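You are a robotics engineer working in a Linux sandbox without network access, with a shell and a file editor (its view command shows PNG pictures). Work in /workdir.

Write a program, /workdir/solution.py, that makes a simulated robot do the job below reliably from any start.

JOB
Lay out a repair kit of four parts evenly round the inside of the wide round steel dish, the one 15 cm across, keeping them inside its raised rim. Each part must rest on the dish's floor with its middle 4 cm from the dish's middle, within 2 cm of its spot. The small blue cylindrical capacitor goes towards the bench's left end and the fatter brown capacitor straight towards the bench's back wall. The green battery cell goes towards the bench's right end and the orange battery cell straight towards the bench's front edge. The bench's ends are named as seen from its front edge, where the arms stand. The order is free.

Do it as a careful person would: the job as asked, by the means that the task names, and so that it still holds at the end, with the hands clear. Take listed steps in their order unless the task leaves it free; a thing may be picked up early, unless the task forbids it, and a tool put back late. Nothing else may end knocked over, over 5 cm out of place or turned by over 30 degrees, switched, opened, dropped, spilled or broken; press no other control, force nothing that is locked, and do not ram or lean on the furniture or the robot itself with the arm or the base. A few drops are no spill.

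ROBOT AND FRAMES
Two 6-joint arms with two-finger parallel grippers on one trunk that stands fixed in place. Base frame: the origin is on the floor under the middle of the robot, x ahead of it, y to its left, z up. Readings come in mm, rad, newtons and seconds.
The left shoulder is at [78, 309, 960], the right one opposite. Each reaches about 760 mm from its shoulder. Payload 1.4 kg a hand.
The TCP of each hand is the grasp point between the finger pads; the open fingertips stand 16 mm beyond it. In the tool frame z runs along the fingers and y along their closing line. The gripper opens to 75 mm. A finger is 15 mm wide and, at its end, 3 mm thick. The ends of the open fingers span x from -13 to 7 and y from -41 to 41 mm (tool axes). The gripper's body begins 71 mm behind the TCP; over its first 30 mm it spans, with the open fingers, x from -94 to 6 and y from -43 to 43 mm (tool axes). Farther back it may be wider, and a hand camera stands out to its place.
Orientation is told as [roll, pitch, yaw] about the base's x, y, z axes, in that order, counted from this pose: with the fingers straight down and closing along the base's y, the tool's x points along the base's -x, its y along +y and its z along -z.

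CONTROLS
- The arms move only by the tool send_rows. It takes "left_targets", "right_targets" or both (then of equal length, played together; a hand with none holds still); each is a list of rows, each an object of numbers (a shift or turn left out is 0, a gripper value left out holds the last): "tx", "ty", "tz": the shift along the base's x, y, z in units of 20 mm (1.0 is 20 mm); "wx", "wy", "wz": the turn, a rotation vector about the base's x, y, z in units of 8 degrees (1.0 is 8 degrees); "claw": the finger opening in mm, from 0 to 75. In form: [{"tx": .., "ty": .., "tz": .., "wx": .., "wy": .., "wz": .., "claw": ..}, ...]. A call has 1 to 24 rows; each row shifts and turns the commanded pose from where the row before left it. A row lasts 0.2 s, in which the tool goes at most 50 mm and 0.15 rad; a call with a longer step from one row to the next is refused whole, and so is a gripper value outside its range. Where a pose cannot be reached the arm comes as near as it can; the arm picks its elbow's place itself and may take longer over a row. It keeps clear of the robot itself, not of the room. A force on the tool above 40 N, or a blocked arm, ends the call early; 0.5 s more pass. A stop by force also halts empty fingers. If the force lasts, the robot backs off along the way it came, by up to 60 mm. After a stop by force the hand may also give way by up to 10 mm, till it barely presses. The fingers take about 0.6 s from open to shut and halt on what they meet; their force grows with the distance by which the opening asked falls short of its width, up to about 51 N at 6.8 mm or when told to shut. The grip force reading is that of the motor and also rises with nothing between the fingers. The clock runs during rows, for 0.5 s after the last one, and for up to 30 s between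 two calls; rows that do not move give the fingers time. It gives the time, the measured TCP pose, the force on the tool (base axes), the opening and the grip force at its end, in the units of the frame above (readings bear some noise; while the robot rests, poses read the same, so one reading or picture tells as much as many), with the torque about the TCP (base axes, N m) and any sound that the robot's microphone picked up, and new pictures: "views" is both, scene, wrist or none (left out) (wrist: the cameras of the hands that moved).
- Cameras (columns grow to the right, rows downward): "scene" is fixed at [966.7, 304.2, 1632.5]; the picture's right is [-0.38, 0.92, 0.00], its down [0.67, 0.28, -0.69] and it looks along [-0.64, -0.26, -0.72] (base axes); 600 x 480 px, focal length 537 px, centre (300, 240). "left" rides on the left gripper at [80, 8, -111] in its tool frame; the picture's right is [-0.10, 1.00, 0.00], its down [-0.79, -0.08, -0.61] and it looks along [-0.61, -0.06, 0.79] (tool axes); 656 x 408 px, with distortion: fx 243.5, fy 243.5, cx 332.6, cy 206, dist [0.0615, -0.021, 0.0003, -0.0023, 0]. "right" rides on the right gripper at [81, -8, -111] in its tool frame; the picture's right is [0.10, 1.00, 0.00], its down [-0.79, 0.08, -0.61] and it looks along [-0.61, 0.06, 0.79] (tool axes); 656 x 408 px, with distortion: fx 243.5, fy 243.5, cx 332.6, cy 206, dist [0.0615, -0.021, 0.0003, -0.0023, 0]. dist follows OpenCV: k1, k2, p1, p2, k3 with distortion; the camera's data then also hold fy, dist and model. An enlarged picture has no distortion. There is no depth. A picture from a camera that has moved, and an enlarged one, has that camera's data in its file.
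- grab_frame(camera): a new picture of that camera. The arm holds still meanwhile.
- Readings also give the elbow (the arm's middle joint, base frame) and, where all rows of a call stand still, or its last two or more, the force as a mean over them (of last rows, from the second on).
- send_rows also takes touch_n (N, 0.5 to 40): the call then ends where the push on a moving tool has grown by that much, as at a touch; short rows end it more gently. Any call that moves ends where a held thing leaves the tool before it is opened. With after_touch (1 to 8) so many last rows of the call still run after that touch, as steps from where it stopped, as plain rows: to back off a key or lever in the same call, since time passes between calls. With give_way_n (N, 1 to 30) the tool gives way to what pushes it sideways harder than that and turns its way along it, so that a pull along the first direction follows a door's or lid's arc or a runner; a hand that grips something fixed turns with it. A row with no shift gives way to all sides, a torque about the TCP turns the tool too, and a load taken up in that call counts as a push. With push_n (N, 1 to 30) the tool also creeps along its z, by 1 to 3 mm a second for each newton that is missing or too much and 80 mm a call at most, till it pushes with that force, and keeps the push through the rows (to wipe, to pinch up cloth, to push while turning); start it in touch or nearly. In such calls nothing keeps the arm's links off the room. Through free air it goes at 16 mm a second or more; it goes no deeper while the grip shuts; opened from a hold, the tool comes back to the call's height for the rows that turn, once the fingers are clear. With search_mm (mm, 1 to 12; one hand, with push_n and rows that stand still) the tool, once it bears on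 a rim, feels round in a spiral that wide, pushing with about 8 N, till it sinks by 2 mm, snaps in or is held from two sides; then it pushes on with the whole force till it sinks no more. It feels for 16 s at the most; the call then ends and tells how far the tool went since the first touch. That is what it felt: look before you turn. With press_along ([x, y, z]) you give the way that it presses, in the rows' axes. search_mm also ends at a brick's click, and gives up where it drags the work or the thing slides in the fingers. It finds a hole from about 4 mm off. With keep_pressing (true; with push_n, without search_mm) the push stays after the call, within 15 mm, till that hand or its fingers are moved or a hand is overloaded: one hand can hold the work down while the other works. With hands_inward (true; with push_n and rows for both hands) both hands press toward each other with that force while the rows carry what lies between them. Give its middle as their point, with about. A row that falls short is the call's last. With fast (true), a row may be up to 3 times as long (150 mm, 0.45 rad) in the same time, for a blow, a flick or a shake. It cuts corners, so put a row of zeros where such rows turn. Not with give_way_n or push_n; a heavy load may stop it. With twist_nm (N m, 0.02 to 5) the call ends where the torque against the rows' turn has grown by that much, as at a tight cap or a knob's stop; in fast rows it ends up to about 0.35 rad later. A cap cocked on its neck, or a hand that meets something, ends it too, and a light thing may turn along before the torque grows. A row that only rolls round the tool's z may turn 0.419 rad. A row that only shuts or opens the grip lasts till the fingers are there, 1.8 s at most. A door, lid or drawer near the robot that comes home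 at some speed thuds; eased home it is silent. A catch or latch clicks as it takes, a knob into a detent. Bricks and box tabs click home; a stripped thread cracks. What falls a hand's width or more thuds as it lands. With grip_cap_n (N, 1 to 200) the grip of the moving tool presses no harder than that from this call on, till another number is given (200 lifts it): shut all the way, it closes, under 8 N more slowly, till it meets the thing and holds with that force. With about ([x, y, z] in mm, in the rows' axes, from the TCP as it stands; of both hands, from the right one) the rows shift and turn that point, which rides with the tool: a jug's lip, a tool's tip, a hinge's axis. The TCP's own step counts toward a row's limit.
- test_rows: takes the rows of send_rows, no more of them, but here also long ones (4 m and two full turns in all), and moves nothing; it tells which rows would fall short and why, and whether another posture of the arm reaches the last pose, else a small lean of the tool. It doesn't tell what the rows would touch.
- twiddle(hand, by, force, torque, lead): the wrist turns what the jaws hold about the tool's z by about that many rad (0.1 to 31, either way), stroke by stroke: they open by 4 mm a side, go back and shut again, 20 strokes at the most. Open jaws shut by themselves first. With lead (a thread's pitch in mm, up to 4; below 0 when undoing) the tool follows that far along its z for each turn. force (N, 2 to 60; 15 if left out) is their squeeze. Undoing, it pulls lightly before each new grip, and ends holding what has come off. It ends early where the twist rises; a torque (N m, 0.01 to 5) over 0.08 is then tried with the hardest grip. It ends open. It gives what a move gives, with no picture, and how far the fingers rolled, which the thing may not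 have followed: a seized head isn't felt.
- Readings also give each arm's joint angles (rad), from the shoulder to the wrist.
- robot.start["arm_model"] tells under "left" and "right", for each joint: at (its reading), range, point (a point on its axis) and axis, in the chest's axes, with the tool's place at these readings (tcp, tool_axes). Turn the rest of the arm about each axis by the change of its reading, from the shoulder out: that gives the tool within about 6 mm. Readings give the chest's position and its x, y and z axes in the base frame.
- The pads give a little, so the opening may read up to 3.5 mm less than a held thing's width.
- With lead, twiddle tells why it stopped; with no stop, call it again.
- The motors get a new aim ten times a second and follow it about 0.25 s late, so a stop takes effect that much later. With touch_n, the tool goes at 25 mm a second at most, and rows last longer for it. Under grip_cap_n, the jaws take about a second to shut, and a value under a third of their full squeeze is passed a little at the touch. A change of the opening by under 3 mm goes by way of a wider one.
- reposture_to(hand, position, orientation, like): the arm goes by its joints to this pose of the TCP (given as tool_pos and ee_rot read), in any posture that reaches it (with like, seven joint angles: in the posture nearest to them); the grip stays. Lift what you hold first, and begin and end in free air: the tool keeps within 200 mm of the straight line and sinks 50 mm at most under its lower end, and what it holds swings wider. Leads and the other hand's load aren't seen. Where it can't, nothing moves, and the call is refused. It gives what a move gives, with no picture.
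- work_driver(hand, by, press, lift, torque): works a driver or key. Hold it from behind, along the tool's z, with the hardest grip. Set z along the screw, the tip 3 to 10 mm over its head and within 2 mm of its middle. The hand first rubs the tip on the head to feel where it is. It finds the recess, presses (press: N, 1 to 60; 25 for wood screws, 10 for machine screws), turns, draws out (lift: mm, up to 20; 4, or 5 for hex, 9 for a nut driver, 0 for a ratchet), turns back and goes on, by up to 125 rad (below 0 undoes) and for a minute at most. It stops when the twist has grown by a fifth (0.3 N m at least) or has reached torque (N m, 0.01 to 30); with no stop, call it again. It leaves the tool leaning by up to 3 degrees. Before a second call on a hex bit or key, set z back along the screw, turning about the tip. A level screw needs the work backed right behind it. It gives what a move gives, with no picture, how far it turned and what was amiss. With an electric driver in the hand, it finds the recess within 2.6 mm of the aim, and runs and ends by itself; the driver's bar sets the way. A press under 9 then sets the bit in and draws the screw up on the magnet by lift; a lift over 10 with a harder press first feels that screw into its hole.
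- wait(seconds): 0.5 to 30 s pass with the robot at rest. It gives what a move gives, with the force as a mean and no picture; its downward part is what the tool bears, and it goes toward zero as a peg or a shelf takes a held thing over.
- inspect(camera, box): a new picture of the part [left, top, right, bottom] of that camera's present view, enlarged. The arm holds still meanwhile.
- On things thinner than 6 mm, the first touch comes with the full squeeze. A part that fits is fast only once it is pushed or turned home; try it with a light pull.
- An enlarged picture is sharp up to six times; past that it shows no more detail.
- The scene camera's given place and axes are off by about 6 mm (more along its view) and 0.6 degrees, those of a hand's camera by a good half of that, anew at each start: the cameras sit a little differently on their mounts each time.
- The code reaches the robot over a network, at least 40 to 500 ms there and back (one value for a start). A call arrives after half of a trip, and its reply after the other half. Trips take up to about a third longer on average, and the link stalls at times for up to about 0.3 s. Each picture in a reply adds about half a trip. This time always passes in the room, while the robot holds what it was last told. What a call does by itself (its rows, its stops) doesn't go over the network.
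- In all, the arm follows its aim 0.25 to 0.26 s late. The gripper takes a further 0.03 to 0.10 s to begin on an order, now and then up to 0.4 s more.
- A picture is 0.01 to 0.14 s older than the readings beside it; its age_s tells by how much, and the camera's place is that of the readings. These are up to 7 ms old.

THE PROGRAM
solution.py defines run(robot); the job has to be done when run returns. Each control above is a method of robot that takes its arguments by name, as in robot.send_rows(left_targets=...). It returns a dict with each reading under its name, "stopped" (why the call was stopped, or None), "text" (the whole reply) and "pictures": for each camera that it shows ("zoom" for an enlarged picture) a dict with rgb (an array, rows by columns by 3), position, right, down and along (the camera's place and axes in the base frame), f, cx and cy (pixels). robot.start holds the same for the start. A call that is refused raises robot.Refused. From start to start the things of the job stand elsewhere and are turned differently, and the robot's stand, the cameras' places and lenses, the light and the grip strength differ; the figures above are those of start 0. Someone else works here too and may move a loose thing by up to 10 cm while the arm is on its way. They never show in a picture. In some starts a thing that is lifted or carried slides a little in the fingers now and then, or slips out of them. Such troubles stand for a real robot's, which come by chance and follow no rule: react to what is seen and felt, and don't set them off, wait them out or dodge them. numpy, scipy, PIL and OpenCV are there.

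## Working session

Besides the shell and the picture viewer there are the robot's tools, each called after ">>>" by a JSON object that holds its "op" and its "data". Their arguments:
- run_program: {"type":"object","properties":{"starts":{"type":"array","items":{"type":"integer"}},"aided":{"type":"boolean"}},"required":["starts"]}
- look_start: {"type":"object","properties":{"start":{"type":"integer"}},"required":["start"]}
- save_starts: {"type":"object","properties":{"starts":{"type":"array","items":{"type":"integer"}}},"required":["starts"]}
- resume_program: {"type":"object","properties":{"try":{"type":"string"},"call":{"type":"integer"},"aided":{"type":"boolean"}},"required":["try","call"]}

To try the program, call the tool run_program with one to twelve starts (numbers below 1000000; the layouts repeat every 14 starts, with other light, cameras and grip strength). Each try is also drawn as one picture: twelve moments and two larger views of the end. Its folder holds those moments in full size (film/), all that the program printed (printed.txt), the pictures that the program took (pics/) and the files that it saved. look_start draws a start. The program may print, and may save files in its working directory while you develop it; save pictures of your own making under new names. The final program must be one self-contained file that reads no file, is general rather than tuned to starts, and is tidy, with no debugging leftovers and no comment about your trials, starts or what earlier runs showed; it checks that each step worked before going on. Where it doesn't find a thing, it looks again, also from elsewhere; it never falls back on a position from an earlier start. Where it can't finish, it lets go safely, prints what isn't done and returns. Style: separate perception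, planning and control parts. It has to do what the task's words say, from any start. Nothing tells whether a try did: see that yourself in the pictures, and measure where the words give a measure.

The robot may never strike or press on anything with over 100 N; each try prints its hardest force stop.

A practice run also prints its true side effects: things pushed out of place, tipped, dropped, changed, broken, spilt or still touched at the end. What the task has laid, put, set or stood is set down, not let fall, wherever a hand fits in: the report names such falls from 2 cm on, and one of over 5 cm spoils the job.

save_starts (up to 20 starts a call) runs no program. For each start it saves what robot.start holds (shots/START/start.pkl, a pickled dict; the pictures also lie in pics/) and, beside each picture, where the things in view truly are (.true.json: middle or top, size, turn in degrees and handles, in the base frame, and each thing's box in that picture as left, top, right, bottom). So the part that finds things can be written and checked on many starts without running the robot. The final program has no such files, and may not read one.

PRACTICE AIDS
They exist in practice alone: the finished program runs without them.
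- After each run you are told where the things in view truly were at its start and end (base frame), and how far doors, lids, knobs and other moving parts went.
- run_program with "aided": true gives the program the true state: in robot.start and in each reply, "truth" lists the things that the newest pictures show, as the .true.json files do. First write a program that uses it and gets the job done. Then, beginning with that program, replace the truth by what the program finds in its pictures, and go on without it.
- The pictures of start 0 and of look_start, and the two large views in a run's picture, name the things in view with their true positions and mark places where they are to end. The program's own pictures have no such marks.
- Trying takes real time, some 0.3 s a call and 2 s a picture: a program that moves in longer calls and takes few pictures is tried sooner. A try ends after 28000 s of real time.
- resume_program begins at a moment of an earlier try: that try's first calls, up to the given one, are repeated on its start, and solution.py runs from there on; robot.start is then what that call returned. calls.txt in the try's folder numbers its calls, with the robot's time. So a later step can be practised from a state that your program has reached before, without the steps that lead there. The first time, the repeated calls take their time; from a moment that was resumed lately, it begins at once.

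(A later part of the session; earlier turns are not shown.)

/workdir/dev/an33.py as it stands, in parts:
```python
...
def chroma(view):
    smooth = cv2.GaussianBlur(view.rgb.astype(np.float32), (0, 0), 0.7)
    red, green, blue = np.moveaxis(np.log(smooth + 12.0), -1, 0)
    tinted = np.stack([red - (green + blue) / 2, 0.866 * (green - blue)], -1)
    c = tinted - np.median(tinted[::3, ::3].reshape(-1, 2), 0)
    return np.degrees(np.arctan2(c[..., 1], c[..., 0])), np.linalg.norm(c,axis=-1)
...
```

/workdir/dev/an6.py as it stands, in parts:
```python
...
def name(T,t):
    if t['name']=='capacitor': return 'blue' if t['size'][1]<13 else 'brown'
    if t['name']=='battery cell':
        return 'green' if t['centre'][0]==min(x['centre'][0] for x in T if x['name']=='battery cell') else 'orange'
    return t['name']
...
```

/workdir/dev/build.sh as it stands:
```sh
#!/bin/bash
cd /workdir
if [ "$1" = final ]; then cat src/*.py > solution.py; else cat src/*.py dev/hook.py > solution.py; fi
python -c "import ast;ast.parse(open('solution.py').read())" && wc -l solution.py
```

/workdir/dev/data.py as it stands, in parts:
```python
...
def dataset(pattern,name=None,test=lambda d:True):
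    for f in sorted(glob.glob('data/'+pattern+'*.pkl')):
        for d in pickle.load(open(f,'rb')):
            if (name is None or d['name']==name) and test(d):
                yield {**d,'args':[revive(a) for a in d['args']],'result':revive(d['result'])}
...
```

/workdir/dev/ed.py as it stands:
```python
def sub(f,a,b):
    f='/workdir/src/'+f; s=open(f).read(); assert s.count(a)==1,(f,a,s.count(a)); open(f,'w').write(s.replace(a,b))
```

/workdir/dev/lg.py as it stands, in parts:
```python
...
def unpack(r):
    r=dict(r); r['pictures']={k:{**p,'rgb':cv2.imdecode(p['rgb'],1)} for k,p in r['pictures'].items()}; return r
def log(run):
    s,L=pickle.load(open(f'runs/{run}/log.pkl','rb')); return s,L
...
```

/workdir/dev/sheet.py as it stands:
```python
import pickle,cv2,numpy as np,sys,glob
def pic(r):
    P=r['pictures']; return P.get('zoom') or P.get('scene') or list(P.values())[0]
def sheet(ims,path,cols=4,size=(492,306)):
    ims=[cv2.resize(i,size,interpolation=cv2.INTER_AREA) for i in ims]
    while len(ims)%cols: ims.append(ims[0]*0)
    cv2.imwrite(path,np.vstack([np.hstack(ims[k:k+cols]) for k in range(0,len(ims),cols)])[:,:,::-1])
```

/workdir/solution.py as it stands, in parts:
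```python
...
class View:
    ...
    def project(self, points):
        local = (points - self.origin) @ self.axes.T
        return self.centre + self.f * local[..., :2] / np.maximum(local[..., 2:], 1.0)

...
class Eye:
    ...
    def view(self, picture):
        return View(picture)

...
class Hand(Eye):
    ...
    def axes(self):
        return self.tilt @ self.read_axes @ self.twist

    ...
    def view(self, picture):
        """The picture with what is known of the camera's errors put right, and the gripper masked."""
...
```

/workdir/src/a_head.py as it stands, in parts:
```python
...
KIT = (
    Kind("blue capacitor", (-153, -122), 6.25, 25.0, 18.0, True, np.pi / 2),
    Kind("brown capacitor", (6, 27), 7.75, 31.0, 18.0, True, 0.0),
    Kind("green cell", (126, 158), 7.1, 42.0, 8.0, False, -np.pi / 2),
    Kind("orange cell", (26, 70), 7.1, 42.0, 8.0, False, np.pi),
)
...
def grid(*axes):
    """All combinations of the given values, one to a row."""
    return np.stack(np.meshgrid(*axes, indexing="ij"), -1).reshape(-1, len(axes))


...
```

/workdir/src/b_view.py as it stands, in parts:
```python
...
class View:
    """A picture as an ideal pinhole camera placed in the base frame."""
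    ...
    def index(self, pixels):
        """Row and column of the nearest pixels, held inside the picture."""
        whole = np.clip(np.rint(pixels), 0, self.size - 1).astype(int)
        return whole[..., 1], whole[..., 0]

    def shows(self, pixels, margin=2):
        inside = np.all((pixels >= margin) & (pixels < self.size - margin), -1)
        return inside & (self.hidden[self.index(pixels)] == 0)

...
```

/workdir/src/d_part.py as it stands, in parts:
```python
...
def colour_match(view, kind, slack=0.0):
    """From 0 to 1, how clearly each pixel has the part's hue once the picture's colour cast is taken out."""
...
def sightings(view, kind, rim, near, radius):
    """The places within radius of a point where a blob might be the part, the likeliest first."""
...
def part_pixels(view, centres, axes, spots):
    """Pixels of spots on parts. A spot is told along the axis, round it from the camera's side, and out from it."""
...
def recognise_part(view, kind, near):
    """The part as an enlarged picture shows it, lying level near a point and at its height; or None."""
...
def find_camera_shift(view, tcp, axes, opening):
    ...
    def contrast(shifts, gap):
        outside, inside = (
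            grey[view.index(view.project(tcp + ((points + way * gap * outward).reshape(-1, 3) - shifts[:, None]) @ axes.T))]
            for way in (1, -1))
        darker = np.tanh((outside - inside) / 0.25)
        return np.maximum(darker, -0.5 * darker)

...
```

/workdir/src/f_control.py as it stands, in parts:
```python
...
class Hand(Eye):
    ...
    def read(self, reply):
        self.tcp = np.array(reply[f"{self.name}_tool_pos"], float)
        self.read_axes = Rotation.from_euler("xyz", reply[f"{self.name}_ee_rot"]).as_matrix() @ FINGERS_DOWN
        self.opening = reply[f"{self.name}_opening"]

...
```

View /workdir/dev/a.png

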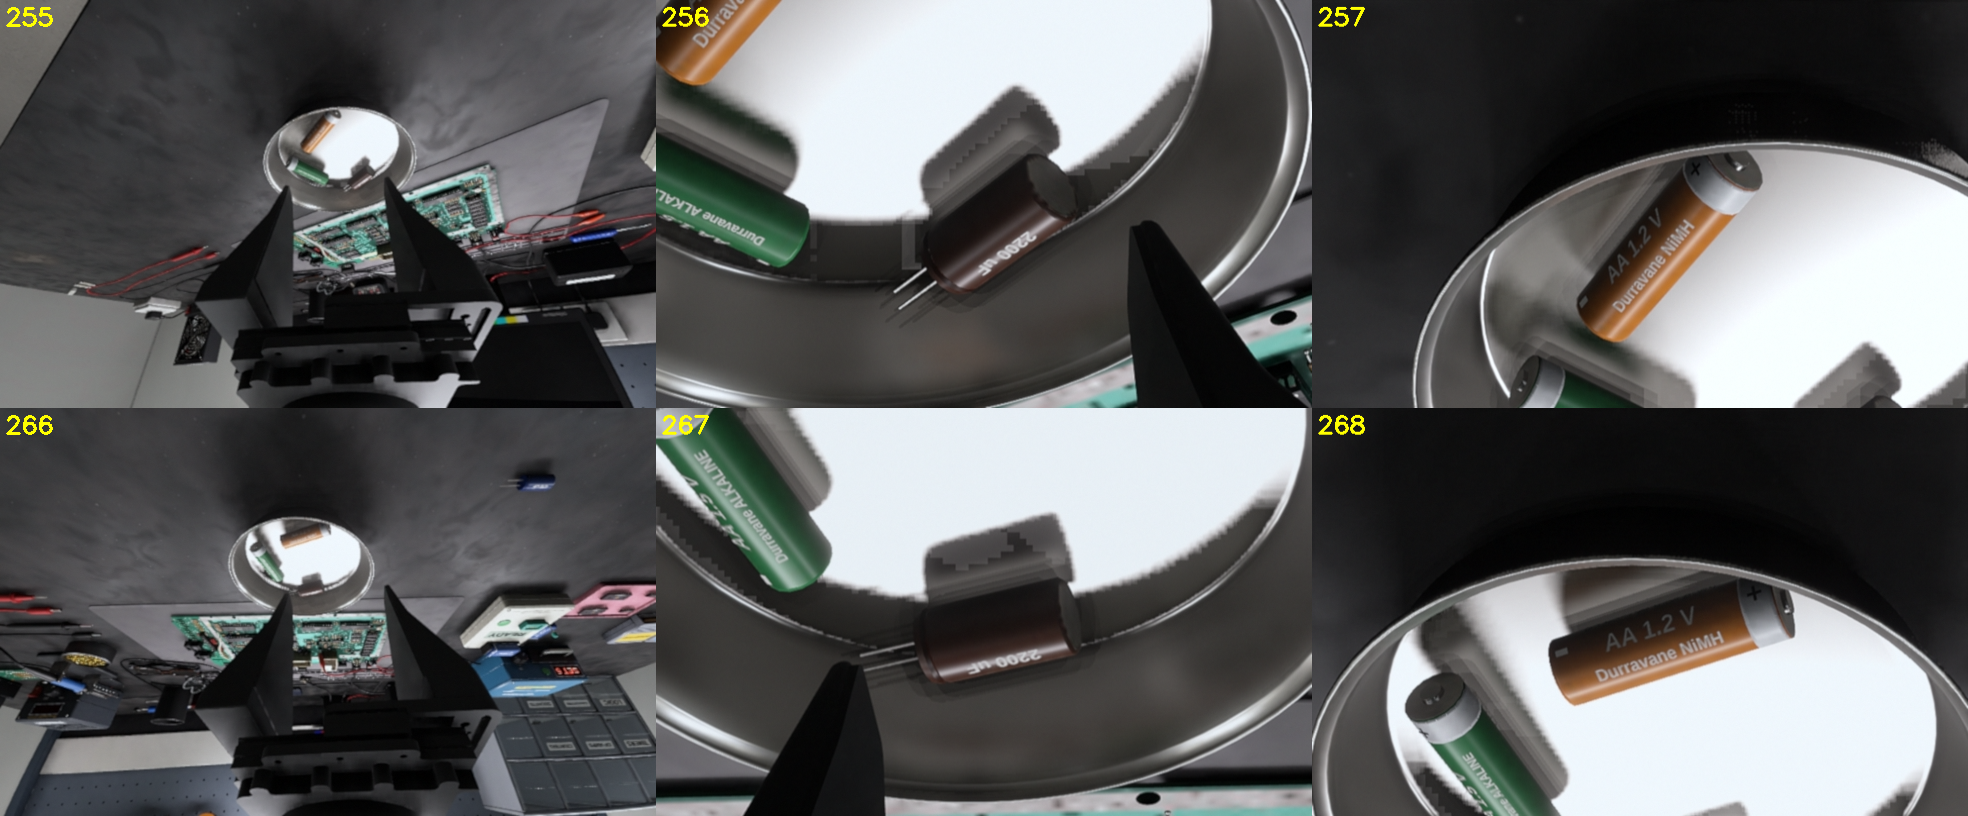

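```bash
cd /workdir; cat dev/load.py dev/an30.py dev/an31.py; ls data | head -80; cat > dev/an41.py <<'E'
exec(open('dev/lg.py').read().split("if __name__")[0])
s,L=log('013_start10')
ims=[]
for i in (256,267,268):
    v=View(pic(unpack(L[i-1][2])))
    smooth = cv2.GaussianBlur(v.rgb.astype(np.float32), (0, 0), 0.7)
    red, green, blue = np.moveaxis(np.log(smooth + 12.0), -1, 0)
    tinted = np.stack([red - (green + blue) / 2, 0.866 * (green - blue)], -1)
    med=np.median(tinted[::3, ::3].reshape(-1, 2), 0); chroma=tinted-med
    hue=np.degrees(np.arctan2(chroma[...,1],chroma[...,0])); st=np.linalg.norm(chroma,axis=-1)
    box={256:(310,200,380,250),267:(290,200,400,250),268:(270,210,420,270)}[i]
    h=hue[box[1]:box[3],box[0]:box[2]]; t=st[box[1]:box[3],box[0]:box[2]]
    print(i,'med',np.round(med*100),'hue',np.percentile(h,[10,25,50,75,90]),'strength',np.percentile(t*100,[10,25,50,75,90]), np.median(smooth[box[1]:box[3],box[0]:box[2]].reshape(-1,3),0))
    ims+= [v.rgb]+[np.dstack([(255*colour_match(v,KIT[k])).astype(np.uint8)]*3) for k in (1,3)]
sheet(ims,'dev/a.png',cols=3,size=(656,408))
E
python dev/an41.py
```

```text
import glob,sys,pickle,time,json
sys.path.insert(0,'dev')
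from sheet import *
exec(''.join(open(f).read() for f in sorted(glob.glob('src/*.py'))))
np.set_printoptions(suppress=True,linewidth=220,precision=1)
def rpy2R(r): return Rotation.from_euler('xyz',r).as_matrix()@FINGERS_DOWN
def draw_dish(v,fit,im=None):
    im=v.rgb.copy() if im is None else im
    if fit:
        px,n,vis=dish_outline(v.turned(fit.tilt),np.r_[fit.rim,0,0],60)
        for p in px[vis]: cv2.circle(im,tuple(np.rint(p).astype(int).tolist()),2,(255,0,0),-1)
    return im
"""Re-runs recognise_part on logged views (scene ones and in-dish ones) and compares with truth."""
exec(open('dev/data.py').read())
part=int(sys.argv[1]); out=[]
D=[d for d in list(dataset('009','recognise_part'))+list(dataset('010','recognise_part'))]
S=[]
seen=set()
for d in D:
    v,k,near=d['args']
    if d['camera']=='scene':
        key=(d['run'],k.name,tuple(np.round(near[:2]/10)))
        if key in seen: continue
        seen.add(key); S.append(d)
    else:
        dish=[t for t in d['truth'] if 'parts dish' in t['name']]
        if d['result'] is None or (dish and np.linalg.norm(np.array(dish[0]['centre'])[:2]-near[:2])<75): S.append(d)
print(len(S))
for d in S[part::2]:
    v,k,near=d['args']; t=time.time(); p=recognise_part(v,k,near); t=time.time()-t
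    o=d['result']
    out.append(dict(run=d['run'],call=d['call'],cam=d['camera'],kind=KIT.index(k),near=near,t=t,truth=d['truth'],
      old=o and (o.centre,o.axis,o.tail_sure),new=p and (p.centre,p.axis,p.tail_sure,p.match,p.nearer[2])))
pickle.dump(out,open('data/an30_%d.p'%part,'wb'))
exec(open('dev/load.py').read())
D=sum((pickle.load(open('data/an30_%d.p'%i,'rb')) for i in(0,1)),[])
D.sort(key=lambda d:(d['cam']=='scene',d['run'],d['call']))
print('t',np.mean([d['t'] for d in D]))
for d in D:
    k=KIT[d['kind']]; L=k.sleeve+k.tail
    T=[t for t in d['truth'] if t['name'] in('capacitor','battery cell') and abs(max(t['size'])-L)<.8+ (0 if k.leads else 0) and (t['name']=='capacitor')==k.leads]
    tr=min(T,key=lambda t:np.linalg.norm(np.array(t['centre'])[:2]-d['near'][:2]),default=None)
    dist=np.linalg.norm(np.array(tr['centre'])[:2]-d['near'][:2]) if tr else 999
    o,n=d['old'],d['new']
    flag=''
    if (o is None)!=(n is None): flag='DIFF'
    elif n and (np.linalg.norm((o[0]-n[0])[:2])>5 or abs(o[1]@n[1])<np.cos(.15)): flag='MOVED'
    if n and dist>35: flag+=' FALSE'
    if n and tr and n[2] and n[1]@heading(np.radians(tr['yaw']))<0: flag+=' TAIL'
    if not n and dist<25: flag+=' MISS'
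    if flag: print(d['run'],d['call'],d['cam'],k.name,'dist %.0f'%dist,flag,'old',o and (o[0],o[1].round(2).tolist(),o[2]),'new',n and (n[0],n[1].round(2).tolist(),n[2],round(n[3],2),round(n[4],1)))
for cam in(0,1):
  for k in range(4):
    S=[d['new'] for d in D if (d['cam']=='scene')==cam and d['kind']==k and d['new']]
    print(cam,k,len(S),'match min %.2f mean %.2f'%(min(s[3] for s in S),np.mean([s[3] for s in S])),'rise %.1f±%.1f'%(np.mean([s[4] for s in S]),np.std([s[4] for s in S])),'sure',np.mean([s[2] for s in S]).round(2))
007_start0.pkl
007_start1.pkl
007_start2.pkl
008_start1.pkl
008_start7.pkl
008_start9.pkl
009_start5.pkl
009_start7.pkl
009_start8.pkl
009_start9.pkl
010_start11.pkl
010_start12.pkl
010_start13.pkl
010_start3.pkl
010_start8.pkl
010_start9.pkl
an30_0.p
an30_1.p
ev_010_start11.p
ev_010_start12.p
ev_010_start13.p
ev_010_start3.p
ev_010_start8.p
ev_010_start9.p
ev_011_start20.p
ev_011_start21.p
ev_011_start22.p
ev_011_start24.p
ev_011_start26.p
ev_011_start28.p
ev_011_start29.p
ev_011_start30.p
picks.p
picks_0.p
picks_1.p
place_008_start1.p
place_008_start7.p
place_008_start9.p
place_009_start5.p
place_009_start7.p
place_009_start8.p
place_009_start9.p
256 med [2. 2.] hue [-21.   -3.5   4.7   8.4  10.9] strength [ 4.1 10.5 15.9 21.7 23.6] [34.4 25.4 23.4]
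267 med [2. 1.] hue [-12.6   0.4   7.   10.3  12.3] strength [ 6.3 11.1 20.3 26.  30.6] [27.3 20.8 20. ]
268 med [-1. -2.] hue [22.7 25.4 28.5 31.9 34.4] strength [ 6.2 17.  34.9 65.8 73.9] [84.6 58.2 40.5]
```

View /workdir/dev/a.png

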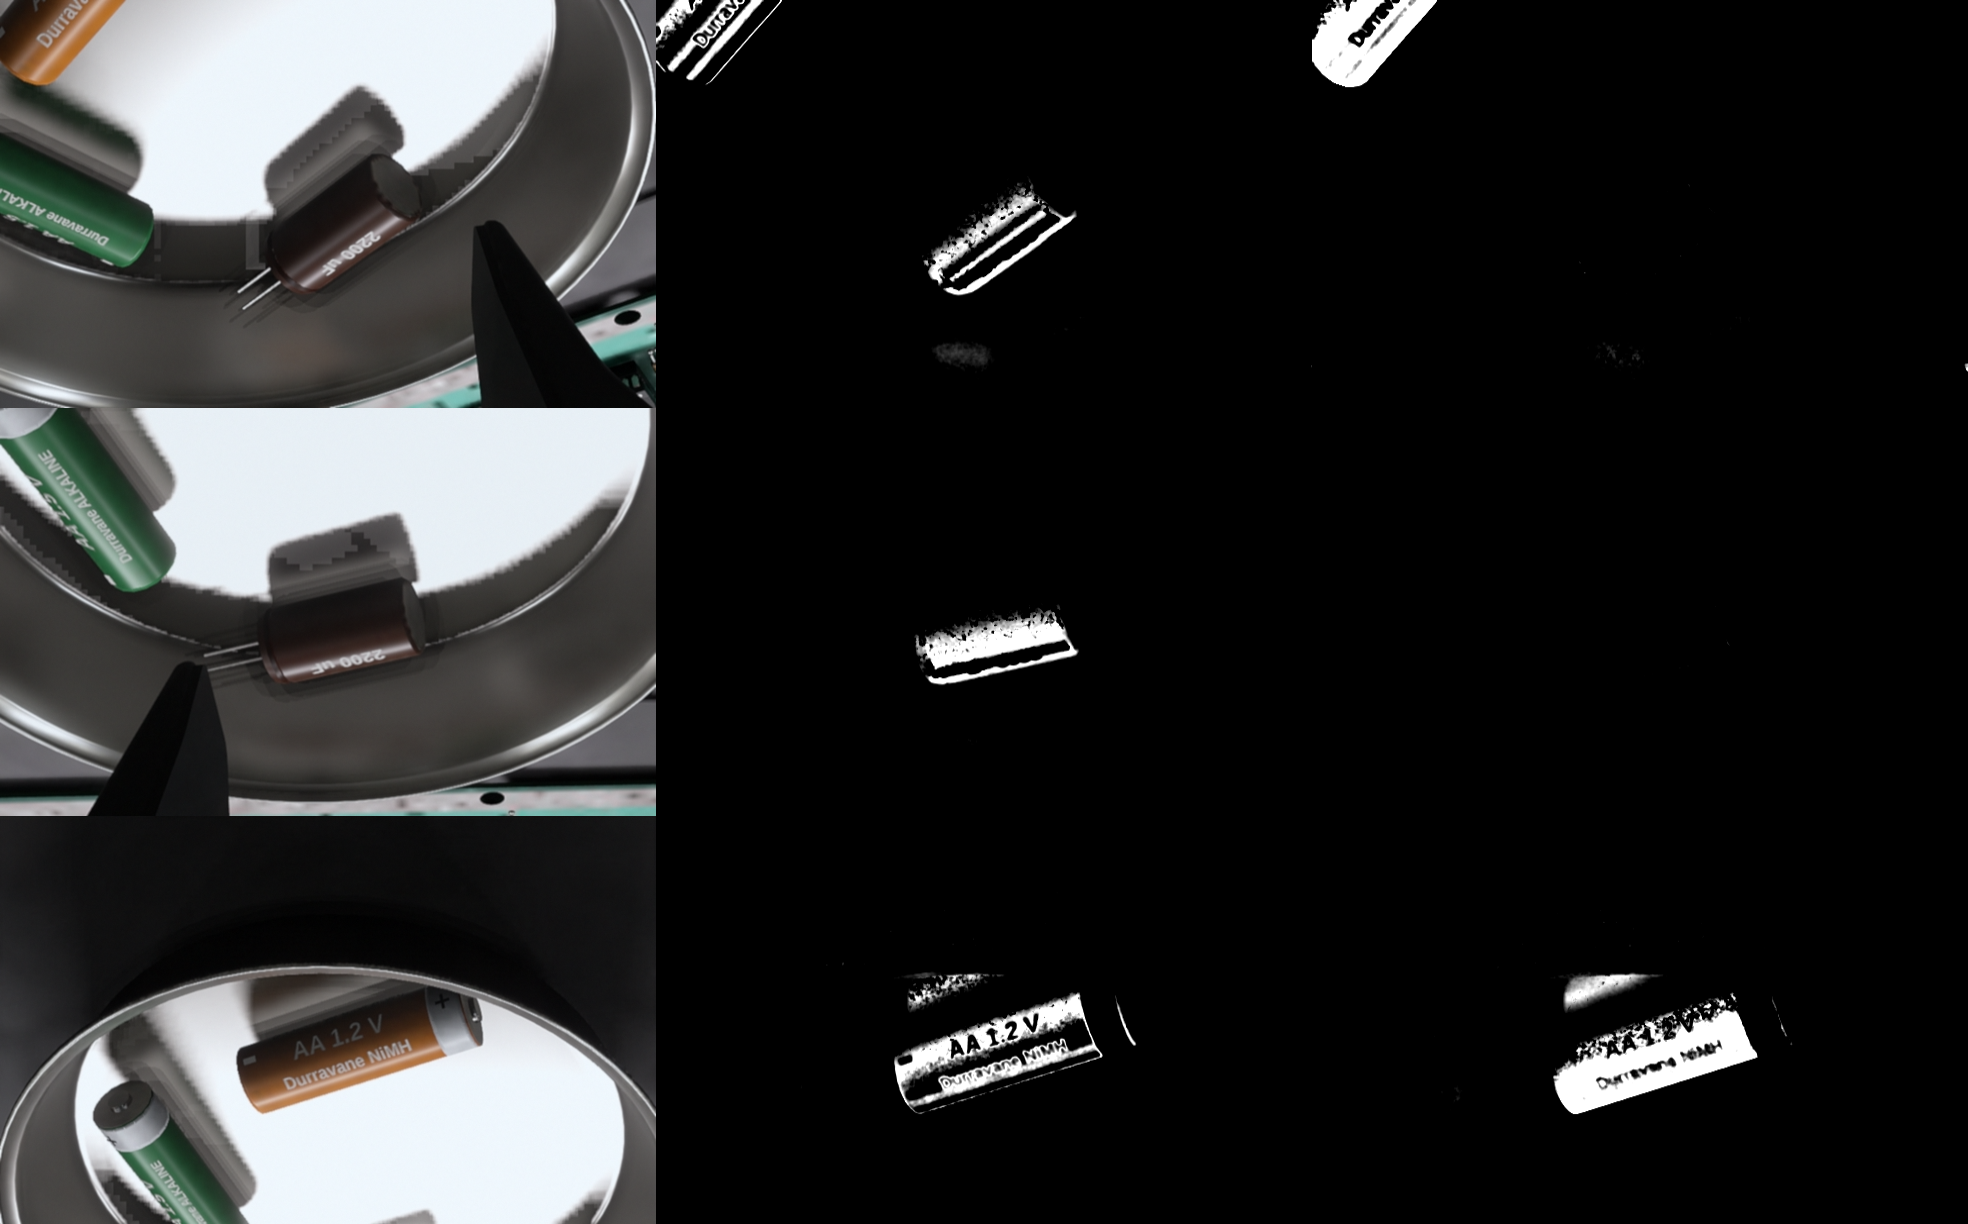

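```bash
cd /workdir; cat dev/data.py; cat dev/replay.py | head -60
```

```text
exec(open('dev/load.py').read())
def revive(x):
    if isinstance(x,tuple) and x and isinstance(x[0],str):
        if x[0]=='View':
            v=View.__new__(View); v.__dict__.update(x[1]); v.rgb=cv2.imdecode(v.rgb,1); v.hidden=cv2.imdecode(v.hidden,0); return v
        if x[0]=='Kind': return KIT[x[1]]
        if x[0]=='Part': return Part(KIT[x[1]],x[2],x[3],tail_sure=x[4])
        if x[0]=='DishFit': return DishFit(*x[1:])
    return x
def dataset(pattern,name=None,test=lambda d:True):
    for f in sorted(glob.glob('data/'+pattern+'*.pkl')):
        for d in pickle.load(open(f,'rb')):
            if (name is None or d['name']==name) and test(d):
                yield {**d,'args':[revive(a) for a in d['args']],'result':revive(d['result'])}
def draw_part(v,p,im,col=(255,255,0)):
    a=np.linspace(0,2*np.pi,40); s=unit(np.cross(p.axis,UP)); u=np.cross(s,p.axis)
    ring=p.kind.radius*(np.outer(np.cos(a),s)+np.outer(np.sin(a),u))
    E=[v.project(p.centre+e*p.axis*p.kind.sleeve/2+ring) for e in(-1,1)]
    cv2.polylines(im,[cv2.convexHull(np.rint(np.vstack(E)).astype('i4'))],True,col,1)
    a=np.rint(v.project(p.spine(2)[0])).astype(int).tolist(); cv2.line(im,a[0],a[1],(255,0,255),1); return im
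"""Replays a run's own solution.py on its logged replies and dumps the views given to the perception functions."""
import sys,pickle,glob,cv2,numpy as np,types,os
def unpack(r):
    r=dict(r); r['pictures']={k:{**p,'rgb':cv2.imdecode(p['rgb'],1)} for k,p in r['pictures'].items()}; return r
def replay(folder,names):
    s,L=pickle.load(open(folder+'/log.pkl','rb'))
    src=open(folder+'/solution.py').read().split('# ---- development hooks')[0]
    m=types.ModuleType('sol'); sys.modules['sol']=m; exec(src,m.__dict__)
    class R:
        start=unpack(s); i=0
        class Refused(Exception): pass
        def __getattr__(self,n):
            def f(**kw):
                nm,k,r=L[R.i]; assert nm==n,(nm,n,R.i); R.i+=1; return unpack(r)
            return f
    out=[]
    def plain(x):
        if isinstance(x,m.View): d=dict(x.__dict__); d['rgb']=cv2.imencode('.png',d['rgb'])[1]; d['hidden']=cv2.imencode('.png',d['hidden'])[1]; return ('View',d)
        if isinstance(x,m.Kind): return ('Kind',m.KIT.index(x))
        if isinstance(x,m.Part): return ('Part',m.KIT.index(x.kind),x.centre,x.axis,x.tail_sure)
        if isinstance(x,m.DishFit): return ('DishFit',x.rim,x.tilt,x.support)
        return x
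    for n in names:
        def mk(n,f):
            def g(*a):
                r=f(*a); nm,kw,rep=L[R.i-1]
                out.append(dict(run=os.path.basename(folder),call=R.i,name=n,camera=kw.get('camera'),args=[plain(x) for x in a],result=plain(r),truth=rep.get('truth'))); return r
            return g
        if hasattr(m,n): setattr(m,n,mk(n,getattr(m,n)))
    try: m.run(R())
    except Exception as e: print('ended',repr(e)[:100])
    return out
if __name__=='__main__':
    os.makedirs('data',exist_ok=True)
    for f in sys.argv[1:]:
        o=replay(f.rstrip('/'),('recognise_part','recognise_held_part','find_dish')); pickle.dump(o,open('data/'+os.path.basename(f.rstrip('/'))+'.pkl','wb')); print(f,len(o))
```

```bash
cd /workdir; export OMP_NUM_THREADS=1 OPENBLAS_NUM_THREADS=1; (timeout 560 python dev/replay.py runs/011_start20 runs/011_start21 runs/011_start22 runs/011_start24 | grep -v "All four" &  timeout 560 python dev/replay.py runs/011_start26 runs/011_start28 runs/011_start29 runs/011_start30 | grep -v "All four"; wait)
```

```text
Trying anew: the fingers came to rest 10 mm off the height of the brown capacitor.
runs/011_start20 74
runs/011_start21 63
runs/011_start22 63
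runs/011_start24 68
Trying anew: the fingers came to rest -14 mm off the height of the green cell.
runs/011_start26 76
runs/011_start28 66
runs/011_start29 64
runs/011_start30 72
```

```bash
cd /workdir; cat > dev/an42.py <<'E'
exec(open('dev/data.py').read())
rows=[]
for pat in('008','009','010','011'):
  for d in dataset(pat,'recognise_part'):
    p=d['result']
    if p is None: continue
    v,k,near=d['args']
    smooth = cv2.GaussianBlur(v.rgb.astype(np.float32), (0, 0), 0.7)
    red, green, blue = np.moveaxis(np.log(smooth + 12.0), -1, 0)
    tinted = np.stack([red - (green + blue) / 2, 0.866 * (green - blue)], -1)
    med=np.median(tinted[::3, ::3].reshape(-1, 2), 0); chroma=tinted-med
    sp=grid(np.linspace(-0.4, 0.4, 15) * k.sleeve, np.linspace(-1,1,9), [k.radius])
    px=part_pixels(v,p.centre,p.axis,sp); ok=v.shows(px); ix=v.index(px[ok])
    if ok.sum()<30: continue
    c=chroma[ix]; st=np.linalg.norm(c,axis=-1); hue=np.degrees(np.arctan2(c[:,1],c[:,0]))
    g=st>0.15
    if g.sum()<10: continue
    m=c.mean(0)
    rows.append((d['run'],d['call'],d['camera']=='scene',KIT.index(k),*np.percentile(hue[g],[10,50,90]),np.degrees(np.arctan2(m[1],m[0])),np.percentile(st,80)*100,np.median(smooth[ix].max(-1)),*med*100))
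pickle.dump(rows,open('data/an42.p','wb'))
for k in range(4):
  for sc in(0,1):
    A=np.array([r[4:] for r in rows if r[3]==k and r[2]==sc]); print(KIT[k].name,'scene' if sc else 'hand',len(A))
    for j,n in enumerate(['h10','h50','h90','hmean','st80','bright']): print('   ',n,np.percentile(A[:,j],[0,2,10,50,90,98,100]))
E
python dev/an42.py
```

```text
blue capacitor hand 214
    h10 [-143.2 -142.9 -142.  -138.2 -136.2 -134.2 -132.2]
    h50 [-140.4 -139.6 -139.1 -135.4 -133.6 -131.4 -130. ]
    h90 [-138.4 -137.3 -136.4 -132.8 -130.4 -126.5   34.9]
    hmean [-141.4 -140.2 -139.5 -135.8 -133.6 -130.2 -118. ]
    st80 [18.4 25.1 43.3 63.3 74.  79.2 81.2]
    bright [ 50.7  67.5  87.  120.5 161.8 191.1 215.7]
blue capacitor scene 22
    h10 [-144.3 -144.2 -143.9 -143.2 -142.6 -142.  -141.9]
    h50 [-142.  -141.8 -141.4 -140.3 -139.3 -139.2 -139.2]
    h90 [-139.9 -139.7 -138.5 -137.6 -135.7 -135.4 -135.2]
    hmean [-142.2 -142.1 -141.7 -141.  -140.2 -139.9 -139.9]
    st80 [78.2 78.4 80.  91.3 95.9 96.  96. ]
    bright [118.8 122.  128.1 140.2 164.1 186.5 193.7]
brown capacitor hand 230
    h10 [-3.9  0.2  3.4  7.6 14.9 15.8 25.6]
    h50 [ 6.4  7.2  9.3 12.8 17.9 18.3 33.3]
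    h90 [ 10.8  12.9  14.2  18.7  20.9  21.8 147.6]
    hmean [ 0.4  4.5  6.8 12.  17.9 18.4 39.3]
    st80 [14.5 20.3 26.8 39.9 51.4 55.6 93. ]
    bright [ 32.7  36.8  48.8  86.6 140.5 157.9 192.6]
brown capacitor scene 46
    h10 [ 7.6 11.1 12.7 14.5 15.9 16.6 16.6]
    h50 [13.4 16.5 17.7 18.7 19.8 20.4 20.5]
    h90 [17.6 19.3 20.2 21.1 22.  22.3 22.4]
    hmean [12.8 16.8 17.8 18.5 19.7 20.4 20.4]
    st80 [45.5 52.9 56.7 64.2 71.2 72.4 72.7]
    bright [106.5 106.8 112.4 129.1 148.7 151.7 160.2]
green cell hand 194
    h10 [124.  127.9 129.9 136.1 141.8 143.5 146.4]
    h50 [135.2 136.9 138.7 143.5 146.9 147.8 149.1]
    h90 [139.9 141.9 144.4 147.9 151.8 157.  174.1]
    hmean [134.8 136.9 139.2 143.6 147.  149.7 154.1]
    st80 [25.  26.  36.8 56.9 66.1 69.3 73.2]
    bright [ 80.5  94.9 110.8 154.1 199.2 240.2 251.3]
green cell scene 76
    h10 [131.9 132.3 133.1 143.5 145.1 148.3 148.5]
    h50 [142.4 142.6 144.  147.1 150.  150.6 150.7]
    h90 [145.9 146.2 147.5 149.8 154.4 159.7 163. ]
    hmean [142.1 142.2 143.  147.3 149.4 151.5 152. ]
    st80 [56.4 56.8 61.9 76.5 82.4 83.7 84.7]
    bright [158.9 163.  165.5 182.  212.1 229.1 232.4]
orange cell hand 166
    h10 [22.  23.9 24.7 27.9 33.1 37.9 39.7]
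    h50 [28.1 29.1 31.8 37.3 42.8 44.8 52.4]
    h90 [32.3 34.2 38.1 43.2 59.6 69.6 71.4]
    hmean [28.8 31.1 33.4 37.6 44.4 47.1 50.1]
    st80 [ 31.4  41.3  60.3  88.7 105.1 111.5 127.7]
    bright [ 85.4 101.2 155.2 210.7 252.9 254.3 254.4]
orange cell scene 90
    h10 [31.  31.2 33.2 41.1 44.4 46.4 46.6]
    h50 [41.6 41.7 42.9 45.4 48.  52.2 52.4]
    h90 [45.3 45.4 45.6 49.1 57.  66.6 66.7]
    hmean [41.5 41.5 43.2 45.  49.2 54.5 54.6]
    st80 [ 51.8  52.4  72.9  99.1 116.4 125.  126.1]
    bright [217.6 220.7 222.6 243.4 253.8 254.8 254.8]
```

```bash
cd /workdir; export OMP_NUM_THREADS=1 OPENBLAS_NUM_THREADS=1; cat > dev/an43.py <<'E'
"""Brown fits on logged hand views under other hue ranges, incl. brown tried on orange views; scene sightings' rank."""
exec(open('dev/data.py').read())
part=int(sys.argv[1])
B=KIT[1]; V=[replace(B,hues=h) for h in((6,27),(2,22))]
D=[d for pat in('009','010','011') for d in dataset(pat,'recognise_part') if d['args'][1].name[:3] in('bro','ora')]
seen=set(); S=[]
for d in D:
    v,k,near=d['args']; key=(d['run'],k.name,d['camera'],tuple(np.round(near[:2]/10)))
    if key in seen: continue
    seen.add(key); S.append(d)
out=[]
for d in S[part::2]:
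    v,k,near=d['args']
    if k.name[:3]=='ora' and (d['camera']=='scene' or not d['result']): continue
    r=[recognise_part(v,b,near) for b in V]
    out.append((d['run'],d['call'],d['camera'],k.name[:3],bool(d['result']),[p and round(p.match,2) for p in r], r[0] and r[1] and round(float(np.linalg.norm(r[0].centre-r[1].centre)),1)))
pickle.dump(out,open('data/an43_%d.p'%part,'wb'))
E
(timeout 570 python dev/an43.py 0 & timeout 570 python dev/an43.py 1; wait); python - <<'E'
import pickle,numpy as np
D=sorted(sum((pickle.load(open('/workdir/data/an43_%d.p'%i,'rb')) for i in(0,1)),[]))
print(len(D))
for d in D:
    a,b=d[5]
    if d[3]=='ora' and (a or b): print('ON ORANGE',d)
    if d[3]=='bro' and ((a is None)!=(b is None) or (d[6] or 0)>2.5 or (a and b and abs(a-b)>0.15)): print(d)
for cam in(0,1):
    A=np.array([d[5] for d in D if d[3]=='bro' and all(d[5]) and (d[2]=='scene')==cam]); print(cam,len(A),np.percentile(A,[0,5,25,50],axis=0).round(2).T.tolist())
E
```

```text
220
ON ORANGE ('009_start8', 244, 'right', 'ora', True, [1.04, None], None)
ON ORANGE ('009_start8', 252, 'right', 'ora', True, [1.07, None], None)
ON ORANGE ('009_start8', 353, 'left', 'ora', True, [1.39, None], None)
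ON ORANGE ('010_start8', 212, 'right', 'ora', True, [1.03, None], None)
('011_start21', 83, 'left', 'bro', True, [1.12, 1.3], 2.1)
ON ORANGE ('011_start24', 265, 'right', 'ora', True, [1.03, None], None)
('011_start30', 225, 'right', 'bro', False, [None, 1.26], None)
0 104 [[1.07, 1.14, 1.33, 1.43], [1.07, 1.21, 1.35, 1.46]]
1 20 [[1.53, 1.54, 1.58, 1.6], [1.53, 1.54, 1.57, 1.6]]
```

```bash
cd /workdir; ls shots | head -30 | tr '\n' ' '; ls shots/0 shots/0/pics; python - <<'E'
import json
print(json.dumps(json.load(open(__import__('glob').glob('/workdir/shots/0/pics/*scene.true.json')[0])))[:1500])
E
```

```text
0 1 10 11 12 13 14 15 16 17 18 19 2 3 4 5 6 7 8 9 shots/0:
pics
start.pkl

shots/0/pics:
000_left.json
000_left.png
000_left.true.json
000_right.json
000_right.png
000_right.true.json
000_scene.json
000_scene.png
000_scene.true.json
{"time_s": 0.0, "things": [{"name": "capacitor", "centre": [480.0, 373.0, 856.0], "size": [43.0, 12.0, 12.0], "yaw": -90.0, "tilt": 0, "foot_top_z": [850.0, 862.0], "box": [440, 373, 467, 386]}, {"name": "steel parts dish", "centre": [469.0, -108.0, 871.0], "size": [150.0, 146.0, 42.0], "yaw": -90.0, "tilt": 0, "foot_top_z": [850.0, 892.0], "box": [149, 240, 233, 309]}, {"name": "capacitor", "centre": [517.0, 297.0, 858.0], "size": [49.0, 15.0, 15.0], "yaw": -90.0, "tilt": 0, "foot_top_z": [850.0, 865.0], "box": [385, 374, 417, 390]}, {"name": "battery cell", "centre": [481.0, -326.0, 857.0], "size": [50.0, 14.0, 14.0], "yaw": -90.0, "tilt": 0, "foot_top_z": [850.0, 864.0], "box": [80, 246, 106, 260]}, {"name": "battery cell", "centre": [545.0, -325.0, 857.0], "size": [50.0, 14.0, 14.0], "yaw": -90.0, "tilt": 0, "foot_top_z": [850.0, 864.0], "box": [59, 269, 85, 284]}, {"name": "windowed chip", "centre": [653.0, 478.0, 859.0], "size":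 [37.0, 15.0, 7.0], "yaw": -92.0, "tilt": 0, "foot_top_z": [855.0, 862.0]}, {"name": "spare memory chip", "centre": [652.0, 535.0, 858.0], "size": [20.0, 8.0, 7.0], "yaw": -95.0, "tilt": 0, "foot_top_z": [855.0, 862.0]}, {"name": "blue wiping cloth", "centre": [474.0, 778.0, 851.0], "corners": [[556.0, 705.0, 851.0], [544.0, 862.0, 851.0], [387.0, 853.0, 851.0], [399.0, 696.0, 851.0]], "top_z": 853.0}, {"name": "tester socket lever", "centre": [685.0, 389.0, 901.0], "moves": "turns", "axis": [0.0, -1.0, 0.0], "pivot": [685.0, 389.0, 883.0], "now"
```

```bash
cd /workdir; cat > dev/an44.py <<'E'
"""Rank of the true brown sighting in the start's scene picture under other hue ranges."""
exec(open('dev/load.py').read())
def one(tag,start,T):
    v=View(start['pictures']['scene'])
    dish=[t for t in T if 'parts dish' in t['name']]; b=[t for t in T if t['name']=='capacitor' and t['size'][0]>46]
    if not dish or not b: print(tag,'no truth'); return
    rim=np.r_[dish[0]['centre'][:2],892.]; b=np.array(b[0]['centre'])
    res=[]
    for h in((6,27),(4,22),(2,22),(0,22)):
        S=sightings(v,replace(KIT[1],hues=h),rim,rim,900.)
        res.append('%s/%d'%(next((i for i,p in enumerate(S) if np.linalg.norm((p-b)[:2])<30),'-'),len(S)))
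    print(tag,*res)
for n in range(20):
    one(n,pickle.load(open(f'shots/{n}/start.pkl','rb')),json.load(open(f'shots/{n}/pics/000_scene.true.json'))['things'])
for f in sorted(glob.glob('runs/011*/log.pkl')):
    s,L=pickle.load(open(f,'rb')); s['pictures']={k:{**p,'rgb':cv2.imdecode(p['rgb'],1)} for k,p in s['pictures'].items()}
    one(f,s,s['truth'])
E
python dev/an44.py
```

```text
0 0/4 0/2 0/2 0/2
1 0/3 0/2 0/2 0/11
2 0/2 0/2 0/4 0/11
3 0/4 0/3 0/3 0/4
4 0/3 0/1 0/1 0/12
5 0/3 0/1 0/1 0/2
6 0/4 0/2 0/2 0/2
7 0/2 0/1 0/1 0/1
8 0/2 0/1 0/1 0/2
9 0/2 0/1 0/1 0/1
10 0/2 0/1 0/1 0/1
11 0/2 0/1 0/1 0/2
12 0/1 0/2 0/2 0/12
13 0/3 0/1 0/1 0/1
14 0/2 0/1 0/1 0/3
15 0/2 0/1 0/1 0/1
16 0/2 0/1 0/1 0/2
17 0/3 0/2 0/2 0/3
18 0/2 0/1 0/1 0/1
19 0/1 0/1 0/1 0/2
runs/011_start20/log.pkl 0/3 0/1 0/1 0/1
runs/011_start21/log.pkl 0/1 0/1 0/2 0/2
runs/011_start22/log.pkl 0/3 0/1 0/1 0/2
runs/011_start24/log.pkl 0/2 0/1 0/1 0/1
runs/011_start26/log.pkl 0/3 0/1 0/1 0/2
runs/011_start28/log.pkl 0/2 0/2 0/1 0/5
runs/011_start29/log.pkl 0/1 0/1 0/1 0/5
runs/011_start30/log.pkl 0/2 0/1 0/3 0/9
```

```bash
cd /workdir; cat > /tmp/e.py <<'E'
exec(open('dev/ed.py').read())
sub('a_head.py','(6, 27), 7.75','(3, 22), 7.75')
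sub('d_part.py','''        outside, inside = (
            grey[view.index(view.project(tcp + ((points + way * gap * outward).reshape(-1, 3) - shifts[:, None]) @ axes.T))]
            for way in (1, -1))
''','''        probes = [(points + way * gap * outward).reshape(-1, 3) - shifts[:, None] for way in (1, -1)]
        outside, inside = (grey[view.index(view.project(tcp + probe @ axes.T))] for probe in probes)
''')
E
python /tmp/e.py; dev/build.sh final; awk 'length>120{print FILENAME": "FNR": "length}' src/*.py; python -m pyflakes solution.py 2>&1 | head; python - <<'E'
import ast,re
s=open('/workdir/solution.py').read(); t=ast.parse(s)
names=[n.name for n in ast.walk(t) if isinstance(n,(ast.FunctionDef,ast.ClassDef))]
names+=[x.id for n in t.body if isinstance(n,ast.Assign) for tt in n.targets for x in ast.walk(tt) if isinstance(x,ast.Name)]
names+=[n.attr for n in ast.walk(t) if isinstance(n,ast.Attribute) and isinstance(n.ctx,ast.Store)]
names+=[a.asname or a.name for n in t.body if isinstance(n,(ast.Import,ast.ImportFrom)) for a in n.names]
print([n for n in set(names) if len(re.findall(r'\b%s\b'%n,s))<2])
E
```

```text
1472 solution.py
python3.13: No module named pyflakes
[]
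```

```bash
cd /workdir; dev/build.sh; grep -c inject solution.py
```

```text
1528 solution.py
0
```

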